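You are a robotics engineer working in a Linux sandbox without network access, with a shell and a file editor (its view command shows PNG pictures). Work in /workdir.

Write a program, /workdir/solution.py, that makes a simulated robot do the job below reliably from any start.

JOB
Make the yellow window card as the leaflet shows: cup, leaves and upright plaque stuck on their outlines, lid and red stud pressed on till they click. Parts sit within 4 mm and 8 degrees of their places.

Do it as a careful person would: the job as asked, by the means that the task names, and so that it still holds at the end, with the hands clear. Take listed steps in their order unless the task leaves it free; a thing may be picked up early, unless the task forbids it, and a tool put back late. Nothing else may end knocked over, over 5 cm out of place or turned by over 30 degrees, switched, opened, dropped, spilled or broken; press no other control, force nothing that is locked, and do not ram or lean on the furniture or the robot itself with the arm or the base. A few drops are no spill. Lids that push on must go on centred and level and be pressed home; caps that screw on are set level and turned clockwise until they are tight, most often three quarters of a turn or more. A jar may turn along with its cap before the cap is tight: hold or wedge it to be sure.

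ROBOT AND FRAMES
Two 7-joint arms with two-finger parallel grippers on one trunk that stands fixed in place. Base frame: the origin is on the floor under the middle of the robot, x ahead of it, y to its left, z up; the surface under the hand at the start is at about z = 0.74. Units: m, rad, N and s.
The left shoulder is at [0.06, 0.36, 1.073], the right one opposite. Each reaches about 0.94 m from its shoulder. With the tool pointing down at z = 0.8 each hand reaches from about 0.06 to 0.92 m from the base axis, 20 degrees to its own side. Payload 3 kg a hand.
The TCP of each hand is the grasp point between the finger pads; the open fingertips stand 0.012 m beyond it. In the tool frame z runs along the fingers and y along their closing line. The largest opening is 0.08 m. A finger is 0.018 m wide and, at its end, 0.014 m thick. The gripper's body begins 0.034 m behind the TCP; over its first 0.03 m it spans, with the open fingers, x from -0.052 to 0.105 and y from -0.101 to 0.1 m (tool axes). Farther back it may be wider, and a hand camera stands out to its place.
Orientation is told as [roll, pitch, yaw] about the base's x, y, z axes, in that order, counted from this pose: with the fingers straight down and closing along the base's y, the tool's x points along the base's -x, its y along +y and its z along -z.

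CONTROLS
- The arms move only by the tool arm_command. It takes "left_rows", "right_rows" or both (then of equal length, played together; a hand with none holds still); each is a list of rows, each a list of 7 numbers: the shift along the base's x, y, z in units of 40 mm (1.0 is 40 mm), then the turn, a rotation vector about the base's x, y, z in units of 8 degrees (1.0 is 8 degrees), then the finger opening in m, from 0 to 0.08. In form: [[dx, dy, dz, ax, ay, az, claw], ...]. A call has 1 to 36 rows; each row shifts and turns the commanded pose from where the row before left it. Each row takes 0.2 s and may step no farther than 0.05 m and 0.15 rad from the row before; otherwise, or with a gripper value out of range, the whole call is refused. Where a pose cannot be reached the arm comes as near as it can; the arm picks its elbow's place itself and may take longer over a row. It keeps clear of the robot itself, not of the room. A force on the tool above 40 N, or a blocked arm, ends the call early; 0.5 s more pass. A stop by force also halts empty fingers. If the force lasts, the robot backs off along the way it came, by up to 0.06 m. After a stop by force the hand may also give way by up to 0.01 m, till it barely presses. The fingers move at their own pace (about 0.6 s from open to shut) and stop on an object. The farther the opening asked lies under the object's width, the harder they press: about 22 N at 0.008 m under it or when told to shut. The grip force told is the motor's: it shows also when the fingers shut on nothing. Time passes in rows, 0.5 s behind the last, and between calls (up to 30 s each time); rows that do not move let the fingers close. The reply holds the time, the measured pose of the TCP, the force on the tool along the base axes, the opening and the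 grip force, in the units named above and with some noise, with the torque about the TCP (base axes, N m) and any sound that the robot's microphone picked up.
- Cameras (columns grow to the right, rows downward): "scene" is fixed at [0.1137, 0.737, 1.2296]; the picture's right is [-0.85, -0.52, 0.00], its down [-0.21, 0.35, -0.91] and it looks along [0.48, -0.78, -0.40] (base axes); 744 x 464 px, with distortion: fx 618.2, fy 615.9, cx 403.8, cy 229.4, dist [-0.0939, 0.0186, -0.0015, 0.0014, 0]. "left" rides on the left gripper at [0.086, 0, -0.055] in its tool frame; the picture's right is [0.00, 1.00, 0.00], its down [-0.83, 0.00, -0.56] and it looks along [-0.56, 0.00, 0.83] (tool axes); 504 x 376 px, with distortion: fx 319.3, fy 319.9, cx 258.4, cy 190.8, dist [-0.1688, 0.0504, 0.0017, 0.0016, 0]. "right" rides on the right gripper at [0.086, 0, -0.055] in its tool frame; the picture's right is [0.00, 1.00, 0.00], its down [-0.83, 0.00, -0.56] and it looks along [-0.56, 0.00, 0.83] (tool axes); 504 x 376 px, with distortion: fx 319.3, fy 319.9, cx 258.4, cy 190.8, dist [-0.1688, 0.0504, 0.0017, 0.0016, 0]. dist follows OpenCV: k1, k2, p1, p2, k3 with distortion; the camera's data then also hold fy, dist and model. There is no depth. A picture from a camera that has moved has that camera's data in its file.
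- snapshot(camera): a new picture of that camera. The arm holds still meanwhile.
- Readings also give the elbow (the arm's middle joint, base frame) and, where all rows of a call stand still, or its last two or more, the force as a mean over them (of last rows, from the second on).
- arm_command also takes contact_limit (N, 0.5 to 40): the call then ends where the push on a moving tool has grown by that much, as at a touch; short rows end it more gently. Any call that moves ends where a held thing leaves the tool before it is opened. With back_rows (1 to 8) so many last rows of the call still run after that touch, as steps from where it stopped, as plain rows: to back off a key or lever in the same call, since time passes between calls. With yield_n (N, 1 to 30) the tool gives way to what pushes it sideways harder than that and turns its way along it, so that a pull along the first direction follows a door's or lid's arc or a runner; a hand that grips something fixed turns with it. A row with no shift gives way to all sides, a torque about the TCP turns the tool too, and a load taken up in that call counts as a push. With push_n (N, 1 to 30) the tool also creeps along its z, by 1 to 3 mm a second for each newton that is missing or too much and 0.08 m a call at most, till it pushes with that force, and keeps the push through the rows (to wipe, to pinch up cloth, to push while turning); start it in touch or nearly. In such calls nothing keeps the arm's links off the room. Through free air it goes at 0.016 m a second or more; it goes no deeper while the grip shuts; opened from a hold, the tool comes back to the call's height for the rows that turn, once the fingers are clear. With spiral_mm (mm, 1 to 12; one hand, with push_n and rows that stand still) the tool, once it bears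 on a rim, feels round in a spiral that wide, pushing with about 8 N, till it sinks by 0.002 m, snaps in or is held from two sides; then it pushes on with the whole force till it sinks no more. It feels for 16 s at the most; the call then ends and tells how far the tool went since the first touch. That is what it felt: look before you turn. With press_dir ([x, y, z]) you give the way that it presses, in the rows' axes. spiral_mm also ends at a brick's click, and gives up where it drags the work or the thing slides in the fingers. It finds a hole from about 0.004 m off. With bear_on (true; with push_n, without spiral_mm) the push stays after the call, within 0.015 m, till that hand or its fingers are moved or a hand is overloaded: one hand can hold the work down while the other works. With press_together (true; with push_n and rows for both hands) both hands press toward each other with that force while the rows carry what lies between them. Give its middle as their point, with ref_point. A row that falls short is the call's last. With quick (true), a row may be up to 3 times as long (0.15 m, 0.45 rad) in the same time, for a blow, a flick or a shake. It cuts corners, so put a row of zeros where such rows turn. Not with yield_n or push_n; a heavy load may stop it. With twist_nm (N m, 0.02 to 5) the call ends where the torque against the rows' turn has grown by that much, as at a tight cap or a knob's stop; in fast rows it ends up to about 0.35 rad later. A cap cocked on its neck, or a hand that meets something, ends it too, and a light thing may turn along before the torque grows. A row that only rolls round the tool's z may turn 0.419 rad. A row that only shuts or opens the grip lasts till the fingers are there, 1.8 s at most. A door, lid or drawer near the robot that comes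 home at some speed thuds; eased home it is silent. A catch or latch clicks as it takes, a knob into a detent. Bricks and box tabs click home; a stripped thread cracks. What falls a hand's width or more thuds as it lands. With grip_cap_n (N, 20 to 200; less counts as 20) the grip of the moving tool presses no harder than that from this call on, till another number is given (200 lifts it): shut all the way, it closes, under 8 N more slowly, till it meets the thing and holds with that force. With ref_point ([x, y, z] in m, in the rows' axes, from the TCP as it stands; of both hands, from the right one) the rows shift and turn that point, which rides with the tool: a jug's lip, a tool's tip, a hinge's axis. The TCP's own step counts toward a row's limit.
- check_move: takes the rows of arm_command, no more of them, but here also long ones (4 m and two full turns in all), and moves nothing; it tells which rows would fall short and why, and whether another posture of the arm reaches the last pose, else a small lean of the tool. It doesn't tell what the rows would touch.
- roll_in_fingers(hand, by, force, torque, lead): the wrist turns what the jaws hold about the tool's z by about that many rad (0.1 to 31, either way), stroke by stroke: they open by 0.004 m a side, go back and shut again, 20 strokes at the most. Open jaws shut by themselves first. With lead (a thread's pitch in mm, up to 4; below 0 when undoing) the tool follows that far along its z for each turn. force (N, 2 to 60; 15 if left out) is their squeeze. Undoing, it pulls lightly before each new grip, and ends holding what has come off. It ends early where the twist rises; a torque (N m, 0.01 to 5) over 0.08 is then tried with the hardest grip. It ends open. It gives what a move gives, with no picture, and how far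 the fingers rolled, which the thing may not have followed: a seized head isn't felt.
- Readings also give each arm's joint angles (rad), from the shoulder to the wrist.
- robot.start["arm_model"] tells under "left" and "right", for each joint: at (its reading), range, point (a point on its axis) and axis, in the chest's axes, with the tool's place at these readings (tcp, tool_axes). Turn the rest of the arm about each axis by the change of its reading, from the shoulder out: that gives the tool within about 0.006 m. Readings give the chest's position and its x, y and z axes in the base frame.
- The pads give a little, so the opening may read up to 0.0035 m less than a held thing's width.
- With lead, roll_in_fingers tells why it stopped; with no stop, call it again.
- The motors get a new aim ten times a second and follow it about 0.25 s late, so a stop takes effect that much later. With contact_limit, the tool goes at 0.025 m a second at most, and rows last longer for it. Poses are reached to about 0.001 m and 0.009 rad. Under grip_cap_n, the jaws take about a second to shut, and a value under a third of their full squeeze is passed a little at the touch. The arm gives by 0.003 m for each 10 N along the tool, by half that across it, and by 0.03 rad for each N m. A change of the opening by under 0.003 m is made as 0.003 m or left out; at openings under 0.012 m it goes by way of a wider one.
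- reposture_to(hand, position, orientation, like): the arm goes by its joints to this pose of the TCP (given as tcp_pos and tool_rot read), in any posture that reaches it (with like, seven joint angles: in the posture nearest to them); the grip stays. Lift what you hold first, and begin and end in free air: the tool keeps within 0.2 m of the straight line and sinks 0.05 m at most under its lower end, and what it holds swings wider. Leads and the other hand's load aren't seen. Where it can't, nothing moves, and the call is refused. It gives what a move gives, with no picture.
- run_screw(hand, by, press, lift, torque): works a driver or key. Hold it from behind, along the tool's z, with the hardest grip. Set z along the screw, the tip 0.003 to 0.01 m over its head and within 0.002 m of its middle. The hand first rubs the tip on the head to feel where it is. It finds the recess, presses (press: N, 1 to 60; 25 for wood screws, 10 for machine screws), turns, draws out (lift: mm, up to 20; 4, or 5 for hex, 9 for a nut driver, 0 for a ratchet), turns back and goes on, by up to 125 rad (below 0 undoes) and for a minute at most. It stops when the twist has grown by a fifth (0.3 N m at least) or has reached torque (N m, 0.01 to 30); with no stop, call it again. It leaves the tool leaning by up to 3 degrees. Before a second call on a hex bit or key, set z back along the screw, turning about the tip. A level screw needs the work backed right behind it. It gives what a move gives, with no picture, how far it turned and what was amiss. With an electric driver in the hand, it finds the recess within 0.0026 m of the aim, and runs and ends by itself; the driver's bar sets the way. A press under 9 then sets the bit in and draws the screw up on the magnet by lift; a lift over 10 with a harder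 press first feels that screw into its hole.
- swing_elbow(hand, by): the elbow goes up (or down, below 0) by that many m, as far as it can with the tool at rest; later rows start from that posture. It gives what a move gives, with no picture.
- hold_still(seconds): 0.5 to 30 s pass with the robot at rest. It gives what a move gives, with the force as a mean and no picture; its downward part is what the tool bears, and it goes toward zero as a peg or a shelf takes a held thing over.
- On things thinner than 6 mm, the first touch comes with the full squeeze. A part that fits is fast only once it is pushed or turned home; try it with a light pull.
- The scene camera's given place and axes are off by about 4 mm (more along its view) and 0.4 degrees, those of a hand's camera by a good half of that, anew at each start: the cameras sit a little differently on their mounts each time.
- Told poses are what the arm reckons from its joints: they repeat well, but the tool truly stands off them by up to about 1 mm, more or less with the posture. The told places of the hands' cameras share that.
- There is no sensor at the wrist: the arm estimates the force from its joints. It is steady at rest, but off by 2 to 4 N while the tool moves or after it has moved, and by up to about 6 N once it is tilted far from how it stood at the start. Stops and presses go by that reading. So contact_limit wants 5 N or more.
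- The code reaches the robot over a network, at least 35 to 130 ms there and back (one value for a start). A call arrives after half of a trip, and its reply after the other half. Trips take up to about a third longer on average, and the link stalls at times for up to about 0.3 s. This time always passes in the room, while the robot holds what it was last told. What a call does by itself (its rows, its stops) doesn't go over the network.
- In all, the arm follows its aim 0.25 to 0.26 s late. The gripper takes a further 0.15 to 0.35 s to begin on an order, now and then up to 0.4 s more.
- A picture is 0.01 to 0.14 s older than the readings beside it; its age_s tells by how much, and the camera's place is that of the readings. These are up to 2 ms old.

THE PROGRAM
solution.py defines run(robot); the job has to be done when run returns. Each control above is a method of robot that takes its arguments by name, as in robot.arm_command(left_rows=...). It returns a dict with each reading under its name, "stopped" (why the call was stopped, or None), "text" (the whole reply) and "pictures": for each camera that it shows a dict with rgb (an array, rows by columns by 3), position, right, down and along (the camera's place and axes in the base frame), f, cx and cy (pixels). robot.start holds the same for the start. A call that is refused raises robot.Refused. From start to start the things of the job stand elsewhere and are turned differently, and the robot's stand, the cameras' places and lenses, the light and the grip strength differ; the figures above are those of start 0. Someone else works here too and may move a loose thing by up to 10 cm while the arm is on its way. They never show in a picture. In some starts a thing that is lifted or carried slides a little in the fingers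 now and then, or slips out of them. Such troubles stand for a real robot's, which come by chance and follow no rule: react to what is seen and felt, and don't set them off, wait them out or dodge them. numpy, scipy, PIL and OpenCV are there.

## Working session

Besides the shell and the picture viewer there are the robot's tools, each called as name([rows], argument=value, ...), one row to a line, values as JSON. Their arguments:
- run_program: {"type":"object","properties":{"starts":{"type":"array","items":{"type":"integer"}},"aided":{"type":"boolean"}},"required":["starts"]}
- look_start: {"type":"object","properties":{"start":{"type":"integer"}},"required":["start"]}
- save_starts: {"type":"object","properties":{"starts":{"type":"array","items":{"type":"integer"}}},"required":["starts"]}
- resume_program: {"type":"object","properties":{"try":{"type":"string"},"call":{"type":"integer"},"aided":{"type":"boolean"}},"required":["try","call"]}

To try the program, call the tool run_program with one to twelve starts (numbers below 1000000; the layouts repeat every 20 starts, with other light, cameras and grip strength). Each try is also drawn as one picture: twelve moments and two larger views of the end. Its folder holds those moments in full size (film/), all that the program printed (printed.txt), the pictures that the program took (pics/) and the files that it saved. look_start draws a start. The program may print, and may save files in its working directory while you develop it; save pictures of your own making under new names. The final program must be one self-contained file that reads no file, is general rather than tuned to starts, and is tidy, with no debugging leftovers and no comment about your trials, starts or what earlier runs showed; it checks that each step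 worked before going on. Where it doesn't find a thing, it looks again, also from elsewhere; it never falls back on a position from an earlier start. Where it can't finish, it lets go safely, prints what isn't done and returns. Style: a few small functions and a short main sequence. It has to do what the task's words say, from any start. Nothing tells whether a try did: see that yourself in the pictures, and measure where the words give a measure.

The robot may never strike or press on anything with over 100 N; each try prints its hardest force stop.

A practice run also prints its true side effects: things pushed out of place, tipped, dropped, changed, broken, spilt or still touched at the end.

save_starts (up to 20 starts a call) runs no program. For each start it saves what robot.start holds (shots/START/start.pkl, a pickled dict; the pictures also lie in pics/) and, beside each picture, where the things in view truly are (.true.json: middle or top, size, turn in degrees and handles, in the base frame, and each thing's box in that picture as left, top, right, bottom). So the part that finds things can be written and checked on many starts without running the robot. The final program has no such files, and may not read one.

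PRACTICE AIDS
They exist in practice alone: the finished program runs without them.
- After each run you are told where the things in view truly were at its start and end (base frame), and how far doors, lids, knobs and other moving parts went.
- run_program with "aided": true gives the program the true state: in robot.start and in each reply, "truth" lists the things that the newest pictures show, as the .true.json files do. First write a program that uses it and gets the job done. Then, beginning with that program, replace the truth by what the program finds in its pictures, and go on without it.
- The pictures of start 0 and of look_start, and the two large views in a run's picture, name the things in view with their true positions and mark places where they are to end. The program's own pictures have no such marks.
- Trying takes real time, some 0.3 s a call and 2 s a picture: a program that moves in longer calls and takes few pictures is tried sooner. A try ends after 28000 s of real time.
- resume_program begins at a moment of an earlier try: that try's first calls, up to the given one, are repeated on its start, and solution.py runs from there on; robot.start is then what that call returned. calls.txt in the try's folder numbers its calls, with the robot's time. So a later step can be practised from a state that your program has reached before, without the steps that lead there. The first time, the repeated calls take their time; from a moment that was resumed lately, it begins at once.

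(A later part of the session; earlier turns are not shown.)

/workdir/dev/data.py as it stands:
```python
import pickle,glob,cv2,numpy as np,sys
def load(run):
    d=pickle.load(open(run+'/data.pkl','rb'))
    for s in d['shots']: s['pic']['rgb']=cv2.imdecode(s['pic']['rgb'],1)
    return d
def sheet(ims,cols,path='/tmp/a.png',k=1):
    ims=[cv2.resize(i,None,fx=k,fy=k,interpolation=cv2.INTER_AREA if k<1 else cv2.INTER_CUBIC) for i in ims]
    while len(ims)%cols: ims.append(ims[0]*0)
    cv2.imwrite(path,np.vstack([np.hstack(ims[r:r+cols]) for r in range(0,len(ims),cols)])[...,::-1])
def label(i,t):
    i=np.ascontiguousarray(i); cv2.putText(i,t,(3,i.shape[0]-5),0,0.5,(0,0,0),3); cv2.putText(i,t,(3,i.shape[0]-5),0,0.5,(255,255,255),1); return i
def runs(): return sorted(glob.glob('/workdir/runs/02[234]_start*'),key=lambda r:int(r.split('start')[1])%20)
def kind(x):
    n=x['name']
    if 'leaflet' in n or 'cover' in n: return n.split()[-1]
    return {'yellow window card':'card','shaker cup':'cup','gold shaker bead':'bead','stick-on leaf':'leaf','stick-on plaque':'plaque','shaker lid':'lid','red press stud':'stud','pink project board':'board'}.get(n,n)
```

run_program(starts=[400,401,402,403,404,405,406,407,408,409], aided=false)

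```text
start 400: the program ran to its end; ended at 547 s after 349 calls; force stops 0; side effects: none; picture: runs/105_start400/film.png
truly, at the start (base frame, m): yellow window card middle [0.62, -0.085, 0.754], turned -90.0 degrees; shaker cup middle [0.584, 0.134, 0.758], turned -61.0 degrees; gold shaker bead middle [0.506, -0.082, 0.754], turned -30.0 degrees; gold shaker bead middle [0.529, 0.123, 0.754], turned -92.0 degrees; gold shaker bead middle [0.472, 0.286, 0.754], turned 14.0 degrees; stick-on leaf middle [0.68, -0.235, 0.761], turned -90.0 degrees; stick-on leaf middle [0.68, -0.305, 0.761], turned -90.0 degrees; stick-on plaque middle [0.6, -0.27, 0.761], turned -90.0 degrees; shaker lid middle [0.67, 0.319, 0.755], turned 59.0 degrees; red press stud middle [0.453, -0.159, 0.755], turned 50.0 degrees; yellow window card cover middle [0.611, 0.014, 0.76], turned to 11.0 degrees (shut 180.0, open 0.0); pink project board middle [0.59, -0.035, 0.749], turned -90.0 degrees
truly, at the end (base frame, m): yellow window card middle [0.628, -0.033, 0.754], turned -91.0 degrees; shaker cup middle [0.657, -0.034, 0.759], turned -62.0 degrees; gold shaker bead middle [0.669, -0.039, 0.759], turned -20.0 degrees; gold shaker bead middle [0.649, -0.043, 0.759], turned -179.0 degrees; gold shaker bead middle [0.653, -0.028, 0.759], turned 22.0 degrees; stick-on leaf middle [0.595, -0.045, 0.756], turned 125.0 degrees; stick-on leaf middle [0.601, -0.017, 0.756], turned -126.0 degrees; stick-on plaque middle [0.566, -0.032, 0.756], turned -90.0 degrees; shaker lid middle [0.658, -0.034, 0.766], turned 58.0 degrees; red press stud middle [0.608, -0.07, 0.758], turned 146.0 degrees
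truly, parts that move: yellow window card cover turns from 180 (shut) to 0 (open) degrees: 11 at the start, 11 to 180.1 on the way, 179.7 at the end
The card is made.

start 401: the program ran to its end; ended at 491 s after 326 calls; force stops 0; side effects: none; picture: runs/105_start401/film.png
truly, at the start (base frame, m): yellow window card middle [0.586, -0.028, 0.754], turned 21.0 degrees; shaker cup middle [0.475, 0.121, 0.758], turned 178.0 degrees; gold shaker bead middle [0.57, 0.112, 0.754], turned -95.0 degrees; gold shaker bead middle [0.747, -0.053, 0.754], turned 136.0 degrees; gold shaker bead middle [0.698, 0.089, 0.754], turned -53.0 degrees; stick-on leaf middle [0.68, -0.235, 0.761], turned -90.0 degrees; stick-on leaf middle [0.68, -0.305, 0.761], turned -90.0 degrees; stick-on plaque middle [0.6, -0.27, 0.761], turned -90.0 degrees; shaker lid middle [0.755, 0.253, 0.753], turned -171.0 degrees; red press stud middle [0.745, -0.275, 0.755], turned -51.0 degrees; yellow window card cover middle [0.496, -0.071, 0.76], turned to 11.0 degrees (shut 180.0, open 0.0); pink project board middle [0.59, -0.035, 0.749], turned -90.0 degrees
truly, at the end (base frame, m): yellow window card middle [0.626, -0.034, 0.754], turned -89.0 degrees; shaker cup middle [0.657, -0.033, 0.759], turned 69.0 degrees; gold shaker bead middle [0.657, -0.021, 0.759], turned 155.0 degrees; gold shaker bead middle [0.666, -0.04, 0.759], turned 27.0 degrees; gold shaker bead middle [0.647, -0.037, 0.759], turned -163.0 degrees; stick-on leaf middle [0.592, -0.048, 0.756], turned 126.0 degrees; stick-on leaf middle [0.599, -0.018, 0.756], turned -124.0 degrees; stick-on plaque middle [0.564, -0.035, 0.756], turned -89.0 degrees; shaker lid middle [0.657, -0.033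, 0.765], turned 80.0 degrees; red press stud middle [0.606, -0.071, 0.758], turned 39.0 degrees
truly, parts that move: yellow window card cover turns from 180 (shut) to 0 (open) degrees: 11 at the start, 11 to 180.1 on the way, 179.7 at the end
The card is made.

start 402: the program ran to its end; ended at 500 s after 318 calls; force stops 0; side effects: none; picture: runs/105_start402/film.png
truly, at the start (base frame, m): yellow window card middle [0.683, 0.053, 0.754], turned 125.0 degrees; shaker cup middle [0.696, 0.394, 0.758], turned -10.0 degrees; gold shaker bead middle [0.862, 0.366, 0.754], turned 59.0 degrees; gold shaker bead middle [0.767, 0.312, 0.754], turned -109.0 degrees; gold shaker bead middle [0.755, 0.19, 0.754], turned -44.0 degrees; stick-on leaf middle [0.83, -0.135, 0.761], turned -90.0 degrees; stick-on leaf middle [0.83, -0.205, 0.761], turned -90.0 degrees; stick-on plaque middle [0.75, -0.17, 0.761], turned -90.0 degrees; shaker lid middle [0.593, 0.242, 0.755], turned -97.0 degrees; red press stud middle [0.675, -0.213, 0.755], turned -146.0 degrees; yellow window card cover middle [0.747, -0.023, 0.76], turned to 11.0 degrees (shut 180.0, open 0.0); pink project board middle [0.74, 0.065, 0.749], turned -90.0 degrees
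truly, at the end (base frame, m): yellow window card middle [0.674, -0.031, 0.754], turned -89.0 degrees; shaker cup middle [0.705, -0.03, 0.759], turned 131.0 degrees; gold shaker bead middle [0.706, -0.017, 0.759], turned -160.0 degrees; gold shaker bead middle [0.716, -0.034, 0.759], turned 66.0 degrees; gold shaker bead middle [0.695, -0.035, 0.759], turned 53.0 degrees; stick-on leaf middle [0.643, -0.047, 0.756], turned -55.0 degrees; stick-on leaf middle [0.648, -0.015, 0.756], turned -124.0 degrees; stick-on plaque middle [0.613, -0.03, 0.756], turned -89.0 degrees; shaker lid middle [0.705, -0.029, 0.766], turned 44.0 degrees; red press stud middle [0.655, -0.069, 0.758], turned -56.0 degrees
truly, parts that move: yellow window card cover turns from 180 (shut) to 0 (open) degrees: 11 at the start, 11 to 180.1 on the way, 179.7 at the end
The card is made.

start 403: the program ran to its end; ended at 513 s after 322 calls; force stops 0; side effects: none; picture: runs/105_start403/film.png
truly, at the start (base frame, m): yellow window card middle [0.59, 0.058, 0.754], turned -8.0 degrees; shaker cup middle [0.537, 0.296, 0.758], turned -99.0 degrees; gold shaker bead middle [0.518, 0.381, 0.754], turned 140.0 degrees; gold shaker bead middle [0.561, 0.421, 0.754], turned -76.0 degrees; gold shaker bead middle [0.763, 0.331, 0.744], turned -125.0 degrees; stick-on leaf middle [0.68, -0.135, 0.761], turned -90.0 degrees; stick-on leaf middle [0.68, -0.205, 0.761], turned -90.0 degrees; stick-on plaque middle [0.6, -0.17, 0.761], turned -90.0 degrees; shaker lid middle [0.7, 0.364, 0.755], turned 28.0 degrees; red press stud middle [0.722, -0.001, 0.755], turned 100.0 degrees; yellow window card cover middle [0.491, 0.063, 0.76], turned to 11.0 degrees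 (shut 180.0, open 0.0); window card leaflet middle [0.928, -0.016, 0.873], turned -108.0 degrees; pink project board middle [0.59, 0.065, 0.749], turned -90.0 degrees
truly, at the end (base frame, m): yellow window card middle [0.624, -0.033, 0.754], turned -89.0 degrees; shaker cup middle [0.655, -0.032, 0.759], turned -177.0 degrees; gold shaker bead middle [0.656, -0.022, 0.759], turned 62.0 degrees; gold shaker bead middle [0.666, -0.035, 0.759], turned -154.0 degrees; gold shaker bead middle [0.647, -0.036, 0.759], turned 156.0 degrees; stick-on leaf middle [0.597, -0.016, 0.756], turned -123.0 degrees; stick-on leaf middle [0.593, -0.046, 0.756], turned 126.0 degrees; stick-on plaque middle [0.562, -0.034, 0.756], turned -88.0 degrees; shaker lid middle [0.655, -0.032, 0.765], turned -50.0 degrees; red press stud middle [0.605, -0.07, 0.758], turned 135.0 degrees
truly, parts that move: yellow window card cover turns from 180 (shut) to 0 (open) degrees: 11 at the start, 10.9 to 180.1 on the way, 179.7 at the end
The card is made.

start 404: the program ran to its end; ended at 491 s after 309 calls; force stops 0; side effects: none; picture: runs/105_start404/film.png
truly, at the start (base frame, m): yellow window card middle [0.627, -0.004, 0.754], turned -179.0 degrees; shaker cup middle [0.796, 0.257, 0.758], turned -56.0 degrees; gold shaker bead middle [0.504, 0.15, 0.754], turned -20.0 degrees; gold shaker bead middle [0.531, -0.086, 0.754], turned -65.0 degrees; gold shaker bead middle [0.524, 0.014, 0.754], turned 69.0 degrees; stick-on leaf middle [0.73, -0.235, 0.761], turned -90.0 degrees; stick-on leaf middle [0.73, -0.305, 0.761], turned -90.0 degrees; stick-on plaque middle [0.65, -0.27, 0.761], turned -90.0 degrees; shaker lid middle [0.724,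 0.356, 0.755], turned 121.0 degrees; red press stud middle [0.707, -0.387, 0.755], turned -74.0 degrees; yellow window card cover middle [0.726, 0.007, 0.76], turned to 11.0 degrees (shut 180.0, open 0.0); pink project board middle [0.64, -0.035, 0.749], turned -90.0 degrees
truly, at the end (base frame, m): yellow window card middle [0.627, -0.032, 0.754], turned -90.0 degrees; shaker cup middle [0.657, -0.032, 0.76], turned 34.0 degrees; gold shaker bead middle [0.657, -0.021, 0.759], turned 70.0 degrees; gold shaker bead middle [0.667, -0.038, 0.759], turned 24.0 degrees; gold shaker bead middle [0.646, -0.038, 0.759], turned 159.0 degrees; stick-on leaf middle [0.595, -0.045, 0.756], turned 125.0 degrees; stick-on leaf middle [0.601, -0.016, 0.756], turned -125.0 degrees; stick-on plaque middle [0.566, -0.032, 0.756], turned -90.0 degrees; shaker lid middle [0.657, -0.031, 0.766], turned -149.0 degrees; red press stud middle [0.607, -0.069, 0.758], turned 16.0 degrees
truly, parts that move: yellow window card cover turns from 180 (shut) to 0 (open) degrees: 11 at the start, 10.9 to 180.1 on the way, 179.7 at the end
The card is made.

start 405: the program ran to its end; ended at 524 s after 356 calls; force stops 0; side effects: none; picture: runs/105_start405/film.png
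truly, at the start (base frame, m): yellow window card middle [0.713, 0.065, 0.754], turned -107.0 degrees; shaker cup middle [0.559, 0.142, 0.758], turned 95.0 degrees; gold shaker bead middle [0.676, 0.322, 0.754], turned -46.0 degrees; gold shaker bead middle [0.604, 0.231, 0.754], turned -7.0 degrees; gold shaker bead middle [0.727, 0.431, 0.754], turned 29.0 degrees; stick-on leaf middle [0.78, -0.135, 0.761], turned -90.0 degrees; stick-on leaf middle [0.78, -0.205, 0.761], turned -90.0 degrees; stick-on plaque middle [0.7, -0.17, 0.761], turned -90.0 degrees; shaker lid middle [0.755, 0.281, 0.757], turned -90.0 degrees; red press stud middle [0.785, -0.287, 0.755], turned 100.0 degrees; yellow window card cover middle [0.734, 0.163, 0.76], turned to 11.0 degrees (shut 180.0, open 0.0); pink project board middle [0.69, 0.065, 0.749], turned -90.0 degrees
truly, at the end (base frame, m): yellow window card middle [0.623, -0.029, 0.754], turned -89.0 degrees; shaker cup middle [0.653, -0.029, 0.759], turned 116.0 degrees; gold shaker bead middle [0.643, -0.037, 0.759], turned -26.0 degrees; gold shaker bead middle [0.65, -0.018, 0.759], turned 14.0 degrees; gold shaker bead middle [0.661, -0.032, 0.759], turned 49.0 degrees; stick-on leaf middle [0.592, -0.043, 0.756], turned 126.0 degrees; stick-on leaf middle [0.597, -0.012, 0.756], turned -124.0 degrees; stick-on plaque middle [0.562, -0.03, 0.756], turned -89.0 degrees; shaker lid middle [0.653, -0.03, 0.766], turned -69.0 degrees; red press stud middle [0.604, -0.066, 0.758], turned -148.0 degrees
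truly, parts that move: yellow window card cover turns from 180 (shut) to 0 (open) degrees: 11 at the start, 11 to 180.1 on the way, 179.7 at the end
The card is made.

start 406: the program ran to its end; ended at 463 s after 301 calls; force stops 0; side effects: none; picture: runs/105_start406/film.png
truly, at the start (base frame, m): yellow window card middle [0.72, -0.135, 0.754], turned -90.0 degrees; shaker cup middle [0.57, 0.109, 0.758], turned 20.0 degrees; gold shaker bead middle [0.636, 0.131, 0.754], turned -84.0 degrees; gold shaker bead middle [0.588, -0.069, 0.754], turned -112.0 degrees; gold shaker bead middle [0.617, -0.102, 0.754], turned 75.0 degrees; stick-on leaf middle [0.78, -0.285, 0.761], turned -90.0 degrees; stick-on leaf middle [0.78, -0.355, 0.761], turned -90.0 degrees; stick-on plaque middle [0.7, -0.32, 0.761], turned -90.0 degrees; shaker lid middle [0.798, 0.078, 0.756], turned 171.0 degrees; red press stud middle [0.749, -0.211, 0.755], turned -138.0 degrees; yellow window card cover middle [0.711, -0.036, 0.76], turned to 11.0 degrees (shut 180.0, open 0.0); pink project board middle [0.69, -0.085, 0.749], turned -90.0 degrees
truly, at the end (base frame, m): yellow window card middle [0.624, -0.04, 0.754], turned -90.0 degrees; shaker cup middle [0.654, -0.04, 0.759], turned 20.0 degrees; gold shaker bead middle [0.649, -0.033, 0.759], turned -51.0 degrees; gold shaker bead middle [0.647, -0.05, 0.759], turned -112.0 degrees; gold shaker bead middle [0.666, -0.043, 0.759], turned 83.0 degrees; stick-on leaf middle [0.598, -0.022, 0.756], turned -125.0 degrees; stick-on leaf middle [0.592, -0.053, 0.756], turned 125.0 degrees; stick-on plaque middle [0.562, -0.039, 0.756], turned -90.0 degrees; shaker lid middle [0.654, -0.04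, 0.766], turned 140.0 degrees; red press stud middle [0.604, -0.077, 0.758], turned -47.0 degrees
truly, parts that move: yellow window card cover turns from 180 (shut) to 0 (open) degrees: 11 at the start, 11 to 180.1 on the way, 179.7 at the end
The card is made.

start 407: the program ran to its end; ended at 481 s after 318 calls; force stops 0; side effects: none; picture: runs/105_start407/film.png
truly, at the start (base frame, m): yellow window card middle [0.546, 0.185, 0.755], turned -171.0 degrees; shaker cup middle [0.495, 0.318, 0.758], turned 45.0 degrees; gold shaker bead middle [0.419, 0.092, 0.754], turned -84.0 degrees; gold shaker bead middle [0.539, 0.442, 0.754], turned 131.0 degrees; gold shaker bead middle [0.671, 0.315, 0.754], turned 45.0 degrees; stick-on leaf middle [0.63, -0.135, 0.761], turned -90.0 degrees; stick-on leaf middle [0.63, -0.205, 0.761], turned -90.0 degrees; stick-on plaque middle [0.55, -0.17, 0.761], turned -90.0 degrees; shaker lid middle [0.64, 0.411, 0.755], turned 122.0 degrees; red press stud middle [0.713, -0.256, 0.745], turned -75.0 degrees; yellow window card cover middle [0.642, 0.209, 0.762], turned to 11.0 degrees (shut 180.0, open 0.0); pink project board middle [0.54, 0.065, 0.749], turned -90.0 degrees; window card leaflet middle [0.875, -0.014, 0.873], turned -94.0 degrees
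truly, at the end (base frame, m): yellow window card middle [0.587, -0.03, 0.754], turned -90.0 degrees; shaker cup middle [0.616, -0.029, 0.759], turned 125.0 degrees; gold shaker bead middle [0.628, -0.034, 0.759], turned -2.0 degrees; gold shaker bead middle [0.619, -0.021, 0.759], turned -147.0 degrees; gold shaker bead middle [0.607, -0.031, 0.759], turned 84.0 degrees; stick-on leaf middle [0.554, -0.043, 0.756], turned 125.0 degrees; stick-on leaf middle [0.561, -0.013, 0.756], turned -125.0 degrees; stick-on plaque middle [0.526, -0.028, 0.756], turned -90.0 degrees; shaker lid middle [0.616, -0.029, 0.766], turned -158.0 degrees; red press stud middle [0.567, -0.067, 0.758], turned 17.0 degrees; pink project board middle [0.54, 0.065, 0.749], turned -90.0 degrees
truly, parts that move: yellow window card cover turns from 180 (shut) to 0 (open) degrees: 11 at the start, 11 to 180.1 on the way, 179.7 at the end
The card is made.

start 408: the program ran to its end; ended at 464 s after 301 calls; force stops 0; side effects: none; picture: runs/105_start408/film.png
truly, at the start (base frame, m): yellow window card middle [0.562, -0.043, 0.754], turned 167.0 degrees; shaker cup middle [0.52, 0.113, 0.758], turned -131.0 degrees; gold shaker bead middle [0.536, 0.289, 0.754], turned 139.0 degrees; gold shaker bead middle [0.646, 0.089, 0.754], turned 58.0 degrees; gold shaker bead middle [0.736, 0.323, 0.754], turned -89.0 degrees; stick-on leaf middle [0.68, -0.235, 0.761], turned -90.0 degrees; stick-on leaf middle [0.68, -0.305, 0.761], turned -90.0 degrees; stick-on plaque middle [0.6, -0.27, 0.761], turned -90.0 degrees; shaker lid middle [0.614, 0.336, 0.755], turned -104.0 degrees; red press stud middle [0.566, -0.207, 0.755], turned 137.0 degrees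; window card leaflet middle [0.888, 0.047, 0.873], turned -97.0 degrees; yellow window card cover middle [0.661, -0.057, 0.76], turned to 11.0 degrees (shut 180.0, open 0.0); pink project board middle [0.59, -0.035, 0.749], turned -90.0 degrees
truly, at the end (base frame, m): yellow window card middle [0.627, -0.03, 0.754], turned -91.0 degrees; shaker cup middle [0.657, -0.031, 0.759], turned -33.0 degrees; gold shaker bead middle [0.666, -0.036, 0.759], turned -122.0 degrees; gold shaker bead middle [0.658, -0.022, 0.759], turned 140.0 degrees; gold shaker bead middle [0.648, -0.038, 0.759], turned 11.0 degrees; stick-on leaf middle [0.595, -0.043, 0.756], turned 124.0 degrees; stick-on leaf middle [0.6, -0.013, 0.756], turned -126.0 degrees; stick-on plaque middle [0.564, -0.028, 0.756], turned -92.0 degrees; shaker lid middle [0.657, -0.03, 0.766], turned -5.0 degrees; red press stud middle [0.606, -0.067, 0.758], turned -134.0 degrees
truly, parts that move: yellow window card cover turns from 180 (shut) to 0 (open) degrees: 11 at the start, 11 to 180.1 on the way, 179.7 at the end
The card is made.

start 409: the program ran to its end; ended at 489 s after 318 calls; force stops 0; side effects: none; picture: runs/105_start409/film.png
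truly, at the start (base frame, m): yellow window card middle [0.659, 0.022, 0.754], turned 99.0 degrees; shaker cup middle [0.688, 0.387, 0.758], turned 73.0 degrees; gold shaker bead middle [0.682, 0.163, 0.754], turned -54.0 degrees; gold shaker bead middle [0.629, 0.391, 0.754], turned 101.0 degrees; gold shaker bead middle [0.556, 0.388, 0.754], turned 138.0 degrees; stick-on leaf middle [0.68, -0.185, 0.761], turned -90.0 degrees; stick-on leaf middle [0.68, -0.255, 0.761], turned -90.0 degrees; stick-on plaque middle [0.6, -0.22, 0.761], turned -90.0 degrees; shaker lid middle [0.486, 0.168, 0.755], turned 123.0 degrees; red press stud middle [0.478, 0.072, 0.755], turned -57.0 degrees; yellow window card cover middle [0.683, -0.075, 0.76], turned to 11.0 degrees (shut 180.0, open 0.0); pink project board middle [0.59, 0.015, 0.749], turned -90.0 degrees
truly, at the end (base frame, m): yellow window card middle [0.621, -0.034, 0.754], turned -90.0 degrees; shaker cup middle [0.651, -0.033, 0.759], turned -116.0 degrees; gold shaker bead middle [0.645, -0.036, 0.759], turned 116.0 degrees; gold shaker bead middle [0.653, -0.021, 0.759], turned -89.0 degrees; gold shaker bead middle [0.661, -0.037, 0.759], turned -53.0 degrees; stick-on leaf middle [0.594, -0.017, 0.756], turned -125.0 degrees; stick-on leaf middle [0.589, -0.047, 0.756], turned 125.0 degrees; stick-on plaque middle [0.559, -0.033, 0.756], turned -90.0 degrees; shaker lid middle [0.651, -0.033, 0.765], turned -67.0 degrees; red press stud middle [0.6, -0.071, 0.758], turned 33.0 degrees
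truly, parts that move: yellow window card cover turns from 180 (shut) to 0 (open) degrees: 11 at the start, 11 to 180.1 on the way, 179.7 at the end
The card is made.
```

```bash
cd /workdir && cp solution.py dev/final105.py && ls runs/105_start400 runs/105_start400/film | head -40 && cat > dev/endu.py <<'EOF'
import numpy as np,sys
# start: card x,y,yaw ; cup ; leaf a ; leaf b ; plaque ; stud ; lid
D={400:((628,-33,-91),(657,-34),(601,-17,-126),(595,-45,125),(566,-32,-90),(608,-70),(658,-34)),
401:((626,-34,-89),(657,-33),(599,-18,-124),(592,-48,126),(564,-35,-89),(606,-71),(657,-33)),
402:((674,-31,-89),(705,-30),(648,-15,-124),(643,-47,-55),(613,-30,-89),(655,-69),(705,-29)),
403:((624,-33,-89),(655,-32),(597,-16,-123),(593,-46,126),(562,-34,-88),(605,-70),(655,-32)),
404:((627,-32,-90),(657,-32),(601,-16,-125),(595,-45,125),(566,-32,-90),(607,-69),(657,-31)),
405:((623,-29,-89),(653,-29),(597,-12,-124),(592,-43,126),(562,-30,-89),(604,-66),(653,-30)),
406:((624,-40,-90),(654,-40),(598,-22,-125),(592,-53,125),(562,-39,-90),(604,-77),(654,-40)),
407:((587,-30,-90),(616,-29),(561,-13,-125),(554,-43,125),(526,-28,-90),(567,-67),(616,-29)),
408:((627,-30,-91),(657,-31),(600,-13,-126),(595,-43,124),(564,-28,-92),(606,-67),(657,-30)),
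409:((621,-34,-90),(651,-33),(594,-17,-125),(589,-47,125),(559,-33,-90),(600,-71),(651,-33))}
N=(('cup',0,30,None),('leaf1',-16,-27,-35),('leaf2',13,-33,35),('plaque',0,-60,0),('stud',37,-20,None),('lid',0,30,None))
for s,(c,*P) in D.items():
    a=np.radians(c[2]);R=np.array([[np.cos(a),np.sin(a)],[-np.sin(a),np.cos(a)]]);o=[]
    for (k,u,v,y),p in zip(N,P):
        e=R@(np.array(p[:2])-c[:2])-[u,v]
        o.append(f"{k}({e[0]:+.1f},{e[1]:+.1f}"+('' if y is None else f",{(p[2]-c[2]-y+90)%180-90:+.0f}d")+')')
    print(s,*o)
EOF
python dev/endu.py
```

```text
runs/105_start400:
calls.txt
film
film.png
pics
printed.txt
solution.py

runs/105_start400/film:
00_0s.png
01_24s.png
02_48s.png
03_82s.png
04_104s.png
05_133s.png
06_168s.png
07_210s.png
08_260s.png
09_362s.png
10_449s.png
11_547s.png
400 cup(+0.5,-1.0) leaf1(+0.5,-0.3,+0d) leaf2(-0.4,+0.2,+1d) plaque(+0.1,-2.0,+1d) stud(+0.3,+0.6) lid(+0.5,+0.0)
401 cup(-0.5,+1.0) leaf1(-0.5,+0.3,+0d) leaf2(+0.4,-1.2,+0d) plaque(-0.1,-2.0,+0d) stud(-0.4,-0.6) lid(-0.5,+1.0)
402 cup(-0.5,+1.0) leaf1(-0.5,+1.3,+0d) leaf2(+2.5,+1.7,-1d) plaque(-2.1,-1.0,+0d) stud(+0.7,+0.3) lid(-1.5,+1.0)
403 cup(-0.5,+1.0) leaf1(-1.5,+0.3,+1d) leaf2(-0.5,+1.8,+0d) plaque(-0.1,-2.0,+1d) stud(-0.3,+0.4) lid(-0.5,+1.0)
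404 cup(+0.0,+0.0) leaf1(+0.0,+1.0,+0d) leaf2(-0.0,+1.0,+0d) plaque(-0.0,-1.0,+0d) stud(+0.0,-0.0) lid(-1.0,+0.0)
405 cup(+0.5,-0.0) leaf1(-1.5,+1.3,+0d) leaf2(+0.5,+1.8,+0d) plaque(-0.1,-1.0,+0d) stud(-0.3,+0.4) lid(+1.5,-0.0)
406 cup(+0.0,+0.0) leaf1(-2.0,+1.0,+0d) leaf2(-0.0,+1.0,+0d) plaque(-1.0,-2.0,+0d) stud(+0.0,-0.0) lid(+0.0,+0.0)
407 cup(-1.0,-1.0) leaf1(-1.0,+1.0,+0d) leaf2(-0.0,+0.0,+0d) plaque(-2.0,-1.0,+0d) stud(+0.0,-0.0) lid(-1.0,-1.0)
408 cup(+0.5,+0.0) leaf1(-0.5,-0.3,+0d) leaf2(+0.6,+1.2,+0d) plaque(-0.9,-3.0,-1d) stud(+0.4,-0.4) lid(-0.5,-0.0)
409 cup(-1.0,+0.0) leaf1(-1.0,+0.0,+0d) leaf2(-0.0,+1.0,+0d) plaque(-1.0,-2.0,+0d) stud(+0.0,-1.0) lid(-1.0,+0.0)
```

View /workdir/runs/105_start408/film.png

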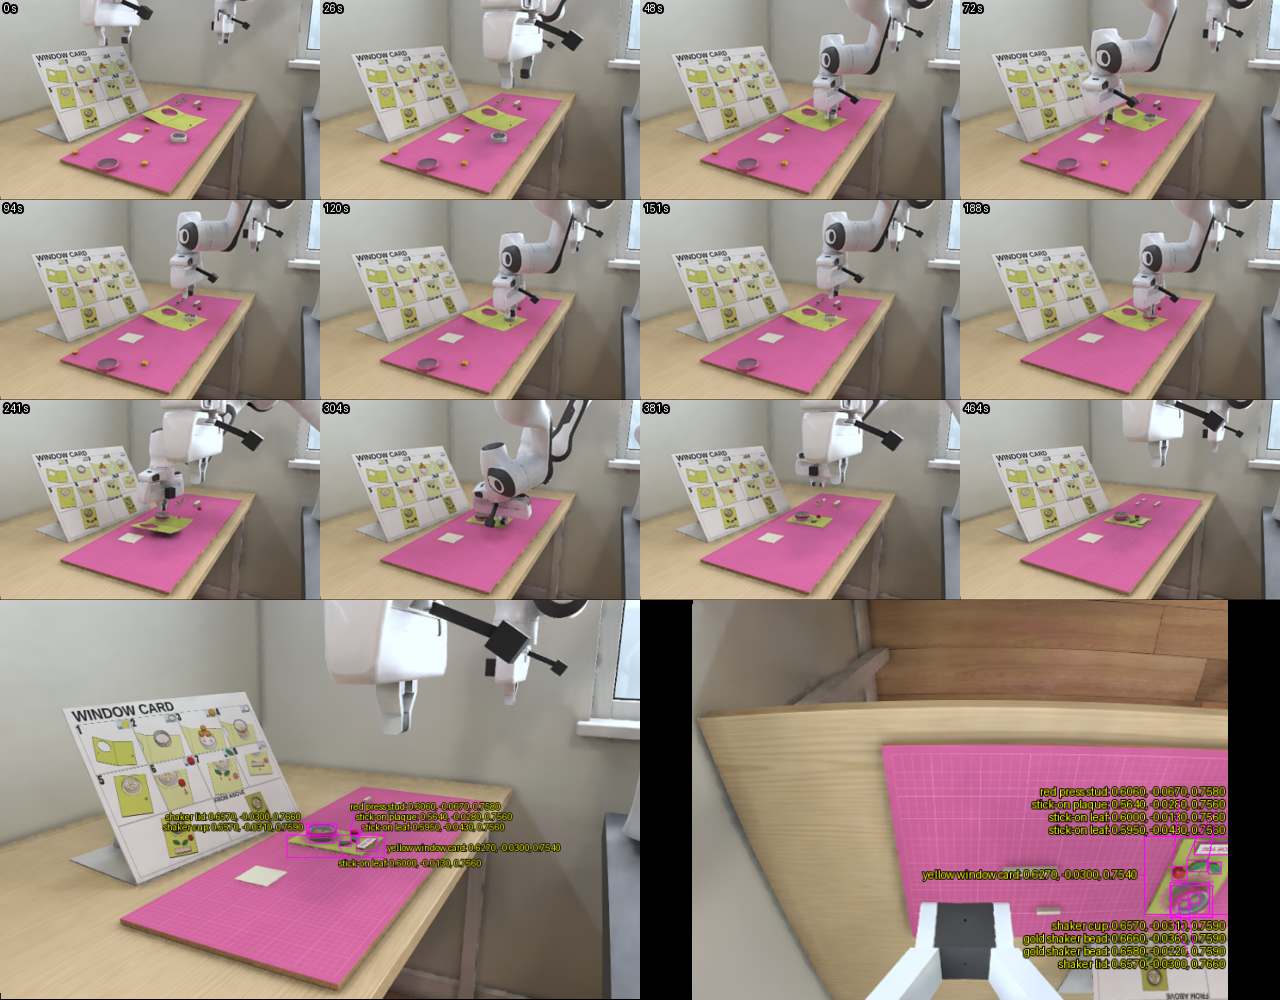

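```bash
cd /workdir && ls runs/105_start408/pics | tail -14; tail -32 runs/105_start408/calls.txt | cut -c1-150; echo; grep -n "plaque" runs/104_start148/log.txt | tail -14 | cut -c1-260; cat dev/shots.py | head -40
```

```text
310_right.json
310_right.png
312_right.json
312_right.png
315_right.json
315_right.png
321_right.json
321_right.png
323_right.json
323_right.png
331_right.json
331_right.png
339_right.json
339_right.png
270 421.2 s arm_command
271 421.3 s snapshot
272 423.2 s arm_command
273 423.2 s snapshot
274 424.2 s arm_command
275 426.1 s arm_command
276 428.0 s arm_command
277 429.3 s arm_command
278 431.9 s arm_command
279 432.0 s snapshot
280 433.4 s arm_command
281 433.5 s snapshot
282 434.7 s arm_command
283 437.4 s arm_command
284 438.4 s arm_command
285 439.8 s arm_command
286 441.2 s arm_command
287 442.6 s arm_command
288 443.9 s arm_command
289 444.0 s snapshot
290 446.3 s arm_command
291 447.5 s arm_command
292 450.1 s arm_command
293 452.2 s arm_command
294 453.6 s arm_command
295 454.9 s arm_command
296 455.0 s snapshot
297 456.6 s arm_command
298 457.8 s arm_command
299 460.7 s arm_command
300 462.6 s reposture_to
301 464.0 s arm_command

9:15 survey {'cup': 1, 'lid': 2, 'bead': 3, 'stud': 1, 'leaf': 2, 'plaque': 1} card [562.7 -41.8 750.9][166.9 -0.0 -0.4]
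211:269 === step plaque
216:277 grasp True right plaque [600.1 -269.3 759.9][0.4 0.0 0.0] grip [ 0. -0.  0.] 
218:279 check_hold True plaque [1.0, 1.0, 0.1] [1.0 -0.0 -13.1][-0.5 0.9 0.0] Terr[1.0 0.3 1.7] yaw-89.0 tilt0
221:281 check_hold True plaque [1.0, 0.88, 0.1] [1.0 0.1 -13.1][-0.4 1.2 0.0] Terr[0.9 1.2 0.8] yaw-89.0 tilt1
228:289 inspect plaque 1.0 [-2.0 -0.0 -0.1][0.4 0.0 -0.0]Terr[-1.3 0.2 2.3] yaw-89.0 tilt0
233:296 inspect plaque 1.0 [-1.8 0.1 -0.1][0.6 0.0 -0.0]Terr[-0.3 0.6 2.6] yaw-89.0 tilt0
235:END [('card', [0.624, -0.036, 0.754], -90.0, 0), ('cup', [0.653, -0.035, 0.76], -30.0, 0), ('bead', [0.664, -0.037, 0.759], -120.0, 0), ('bead', [0.652, -0.024, 0.759], 157.0, 0), ('bead', [0.648, -0.043, 0.759], 13.0, 0), ('leaf', [0.591, -0.048, 0.756], 
import sys,glob,pickle,cv2,numpy as np; sys.path.insert(0,'/workdir/dev')
from data import sheet,label
def get(run):
    S=pickle.load(open(glob.glob('/workdir/runs/'+run)[0]+'/shots.pkl','rb'))
    for s in S: s['pic']['rgb']=cv2.imdecode(s['pic']['rgb'],1)
    return S
if __name__=='__main__':
    S=get(sys.argv[1]); ns=[int(a) for a in sys.argv[4:]]
    sheet([label(np.ascontiguousarray(s['pic']['rgb'][::-1,::-1]),f"{s['n']} {s['who'][-1]}") for s in S if s['n'] in ns or not ns],int(sys.argv[2]),k=float(sys.argv[3]))
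```

```bash
cd /workdir && cat dev/debug.py | head -150; cat runs/105_start408/pics/$(ls runs/105_start408/pics | grep json | tail -1)
```

```text
# ======== dev only ========
import pickle, sys, traceback, os
np.set_printoptions(precision=1,suppress=True,linewidth=200)
LOG=open('log.txt','w'); SHOTS=[]; G={'truth':[], 'n':0}
def log(*a): print(*a,file=LOG,flush=True)
def fmt(p): return f'{np.round(p[:3,3]*1000,1).tolist()}{np.round(angles(p),1).tolist()}'.replace(', ',' ')
def tkind(x):
    n=x['name']
    if 'leaflet' in n or 'cover' in n: return n.split()[-1]
    return {'yellow window card':'card','shaker cup':'cup','gold shaker bead':'bead','stick-on leaf':'leaf','stick-on plaque':'plaque','shaker lid':'lid','red press stud':'stud'}.get(n,n)
def true(kind,p):
    c=[x for x in G['truth'] if tkind(x)==kind.split()[-1]]
    if not c: return 'T?'
    x=min(c,key=lambda x:np.linalg.norm(np.array(x['centre'])-p[:3,3]))
    e=(carry(p,np.array([0,0,x['size'][2]/2]))-x['centre'])*1000
    return f"Terr{np.round(e,1).tolist()} yaw{x['yaw']} tilt{x['tilt']}".replace(', ',' ')
class Spy:
    def __init__(s,r): s.r=r; s.start=r.start; s.Refused=r.Refused
    def __getattr__(s,n):
        def f(**k):
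            d=getattr(s.r,n)(**k); G['n']+=1
            if n=='snapshot':
                G['truth']=d.get('truth') or []; h=G['bench'].left if k['camera']=='left' else G['bench'].right
                p=dict(d['pictures'][k['camera']]); p['rgb']=cv2.imencode('.png',p['rgb'])[1]
                who=[fr.name for fr in traceback.extract_stack() if fr.name not in('f','w','look','<lambda>','run','<module>','<listcomp>')][-2:]
                SHOTS.append(dict(n=G['n'],who=who,side=h.side,pic=p,truth=G['truth'],pose=h.pose,kind=h.kind,held=h.held,mount=h.mount,card=G['bench'].card,board=G['bench'].board,card_kind=G['bench'].card_kind))
                log(G['n'],'  snap',h.side[0],'/'.join(who))
            elif n in('swing_elbow','reposture_to'): log(G['n'],'repost',k['hand'],d[k['hand']+'_joint angles'],d[k['hand']+'_elbow'],d['stopped'])
            elif n=='arm_command':
                G['truth']=d.get('truth') or G['truth']
                side='left' if 'left_rows' in k else 'right'; o={a:b for a,b in k.items() if 'rows' not in a and a!='press_dir'}
                if d['stopped'] and 'force on the tool changed' not in d['stopped']: log(G['n'],'STOPTEXT',d['stopped'],d[side+'_tcp_pos'],d[side+'_joint angles'],d[side+'_elbow'])
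                G['reply']=d
                if o or d['stopped'] or d.get('heard'):
                    log(G['n'],'   ',side[0],o,'z',d[side+'_tcp_pos'][2],'w',d[side+'_width'],'F',d[side+'_wrist_force'],(d['stopped'] or '')[:60],d.get('heard') or '')
            for sd in 'left','right':
                j=d.get(sd+'_joint angles')
                if j and n=='arm_command' and (abs(j[0])>1.3 or (sd=='right' and d['right_elbow'][1]<-.44)) and G.get('flip'+sd,-99)<G['n']-20: G['flip'+sd]=G['n']; log(G['n'],'FLIP',sd,j,d[sd+'_elbow'],d[sd+'_tcp_pos'])
            if 'right_elbow' in d: G['ey']=min(G.get('ey',0),d['right_elbow'][1])
            return d
        return f
def spy(cls,name,after):
    g=getattr(cls,name) if cls else globals()[name]
    def w(*a,**k):
        r=g(*a,**k); m=after(r,*a,**k)
        if m: log(G['n'],name,m)
        return r
    setattr(cls,name,w) if cls else globals().__setitem__(name,w)
_fit=fit
def fit(*a,**k):
    r=_fit(*a,**k); G['share']=round(float(r[1]),2); G['last']=(G.get('last',[])+[G['share']])[-3:]; return r
spy(Bench,'__init__',lambda r,b,robot:G.__setitem__('bench',b))
spy(Bench,'survey',lambda r,b,*a:str({k:len(v) for k,v in b.things.items()})+(' card '+fmt(b.card) if b.card is not None else ''))
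spy(Bench,'track_card',lambda r,b,v:f"{r} {G['share']} {fmt(b.card)} {true('card',b.card)}")
spy(Bench,'find_card',lambda r,b,h:f"{fmt(b.card)} {true('card',b.card)}")
spy(Bench,'check_hold',lambda r,b,h,v:f"{r} {h.kind} {G['last']} {fmt(h.held)} {true(h.kind,h.pose@h.held) if r else ''}")
spy(Bench,'inspect',lambda r,b,h,k,p:k+f" {G['share']} "+' '.join(fmt(t)+true(k,b.card@p@t) for t in r))
spy(Bench,'grasp',lambda r,b,h,k,t,g,v:f"{r} {h.side} {k} {fmt(t)} grip {angles(g.pose)} {'SPARE' if g.spare else ''}")
spy(None,'pinpoint',lambda r,v,k,t:'None' if r is None else fmt(r)+true(k,r))
spy(None,'is_shut',lambda r,b:str(r))
spy(Bench,'set_aside',lambda r,b,h,s:fmt(s))
spy(Bench,'travel',lambda r,b,h,g:np.linalg.norm((h.pose-g)[:3,3])>.002 and f"off {(h.pose-g)[:3,3]*1000} at {fmt(g)}")
_travel=Bench.travel; RNG=np.random.default_rng(); G['drops']={}
def travel(b,h,g):
    caller=[fr.name for fr in traceback.extract_stack()][-2]
    key=(G.get('step'),h.kind)
    if caller=='bring' and h.kind in DROP and G['drops'].get(key,0)<DROP[h.kind] and (gap(g,h.pose)>.02):
        G['drops'][key]=G['drops'].get(key,0)+1
        f=RNG.choice([0.02,RNG.uniform(),RNG.uniform(0,.5),RNG.uniform(.7,1),1]) if STOP!='lid' else 1-RNG.uniform(0,.02)/gap(g,h.pose); k=h.kind
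        at=pose(*(h.pose[:3,3]*(1-f)+g[:3,3]*f),*(h.attitude(h.pose)*(1-f)+h.attitude(g)*f)); at[2,3]=max(at[2,3],BOARD+CARRY+.015)
        _travel(b,h,at); p=h.pose@h.held; h.set_fingers(min(h.width+.008,.08)); h.set_fingers(0); h.send(np.zeros((3,6)))
        h.look(); c=[x for x in G['truth'] if tkind(x)==k]
        x=min(c,key=lambda x:np.linalg.norm(np.array(x['centre'][:2])-p[:2,3])) if c else None
        log(G['n'],'DROP',k,round(f,2),fmt(p),x and (x['centre'],x['yaw'],'tilt',x['tilt']))
    try: return _travel(b,h,g)
    except Unfinished:
        d=G['reply']; log(G['n'],'MISSED',fmt(g),'at',fmt(h.pose),'strain',h.strain(g),d[h.side+'_joint angles'],d['text'][:500].replace('\n',' ')); raise
Bench.travel=travel
_run=run
def run(robot):
    for n in list(STEPS):
        def w(b,n=n,f=STEPS[n]):
            log(G['n'],'=== step',n); G['step']=n
            if n==STOP: raise Unfinished('dev stop')
            f(b)
        STEPS[n]=w
    try: _run(Spy(robot))
    except Exception: traceback.print_exc(file=LOG); print(traceback.format_exc()[-400:])
    finally:
        log('END',[(tkind(x),x['centre'],x.get('yaw'),x.get('tilt')) for x in G['truth']])
        pickle.dump(SHOTS,open('shots.pkl','wb')); LOG.close()
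def TL(k): return [(x['centre'],x['yaw'],x['tilt']) for x in G['truth'] if tkind(x)==k]
spy(Bench,'turn',lambda r,b,k,t,on_edge:f"{k} {fmt(t)} edge {on_edge} -> {TL(k)}")
spy(Bench,'hand_over',lambda r,b,h,w:f"{r.side} {r.kind} {r.width} min elbow y {G.pop('ey')}")
spy(None,'level_beads',lambda r,b:f"{TL('bead')}")
def flip_test(b):
    b.survey()
    for k in ('leaf','plaque'):
        t=b.things[k][0]; b.forget(t,[k]); b.turn(k,t@pose(yaw=90*(k=='leaf')),on_edge=False)
        b.turn_up(k,b.survey())
        if k=='leaf': continue
        t=min(b.things[k],key=lambda t:t[2,3])@pose(yaw=90*(k=='leaf')); b.forget(t,[k])
        h,g=b.handiest(t,[gripping(BY_ENDS[k],y,24) for y in (0,180)]); h.opening=g.opening; b.travel(h,raised(t@g.pose,CLOSE))
        if h.take(k,t,g):
            h.held=pose(0,0,-.025,lean=52); b.set_aside(h,b.free_spot(t)); log(G['n'],'STOOD',TL(k))
        for _ in range(2): b.turn_up(k,b.survey())
    raise Unfinished('dev stop')
_run2=run
def run(robot):
    if STOP=='flip': STEPS['cup']=flip_test
    _run2(robot)
def creep_test(b):
    b.survey(); h=b.right
    for t,off in zip(b.things['leaf'],(3,12)):
        g=gripping(BY_ENDS['leaf'],0,0); t=t@pose(yaw=90); t=min(t,t@pose(yaw=180),key=lambda t:abs(angles(t)[0]-10))
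        h.opening=g.opening; b.travel(h,raised(t@g.pose,CLOSE)); h.take('leaf',t@pose(yaw=off),g); W=[h.width]
        for i in range(8): h.send(np.zeros((10,6))); W.append(h.width)
        for i in range(4): h.move(h.pose@pose(.05*(-1)**(i+1))); W.append(h.width)
        h.look(); print(off,W,TL('leaf')); h.kind='leaf'; b.set_aside(h,b.free_spot(t))
    raise Unfinished('dev stop')
_run3=run
def run(robot):
    if STOP=='creep': STEPS['cup']=creep_test
    _run3(robot)
_run4=run
def run(robot):
    if STOP.startswith('from:'):
        global mounting_error
        mounting_error=lambda side,_: np.array(STATE['mount'][side]); robot.start['pictures']={'left':'left','right':'right'}
        for n in list(STEPS)[:list(STEPS).index(STOP[5:])]: del STEPS[n]
        first=STEPS[STOP[5:]]
        def begin(b):
            b.board,b.card,b.card_kind=np.array(STATE['board']),np.array(STATE['card']),STATE['card_kind']
            b.rails=[(k,np.array(t)) for k,t in STATE['rails']]
            for h in b.hands: h.opening=h.width if h.width>.003 else 0
            b.survey(); first(b)
        STEPS[STOP[5:]]=begin
    _run4(robot)
spy(Bench,'card_stays',lambda r,b,h:f"{r} {true('card',b.card)}")
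{"position": [0.4778, -0.0277, 0.9069], "right": [0.0202, 0.9998, -0.0055], "down": [0.8419, -0.014, 0.5395], "along": [0.5393, -0.0155, -0.8419], "f": 319.3, "cx": 258.4, "cy": 190.8, "fy": 319.9, "dist": [-0.1688, 0.0504, 0.0017, 0.0016, 0], "model": "radial", "age_s": 0.039}
```

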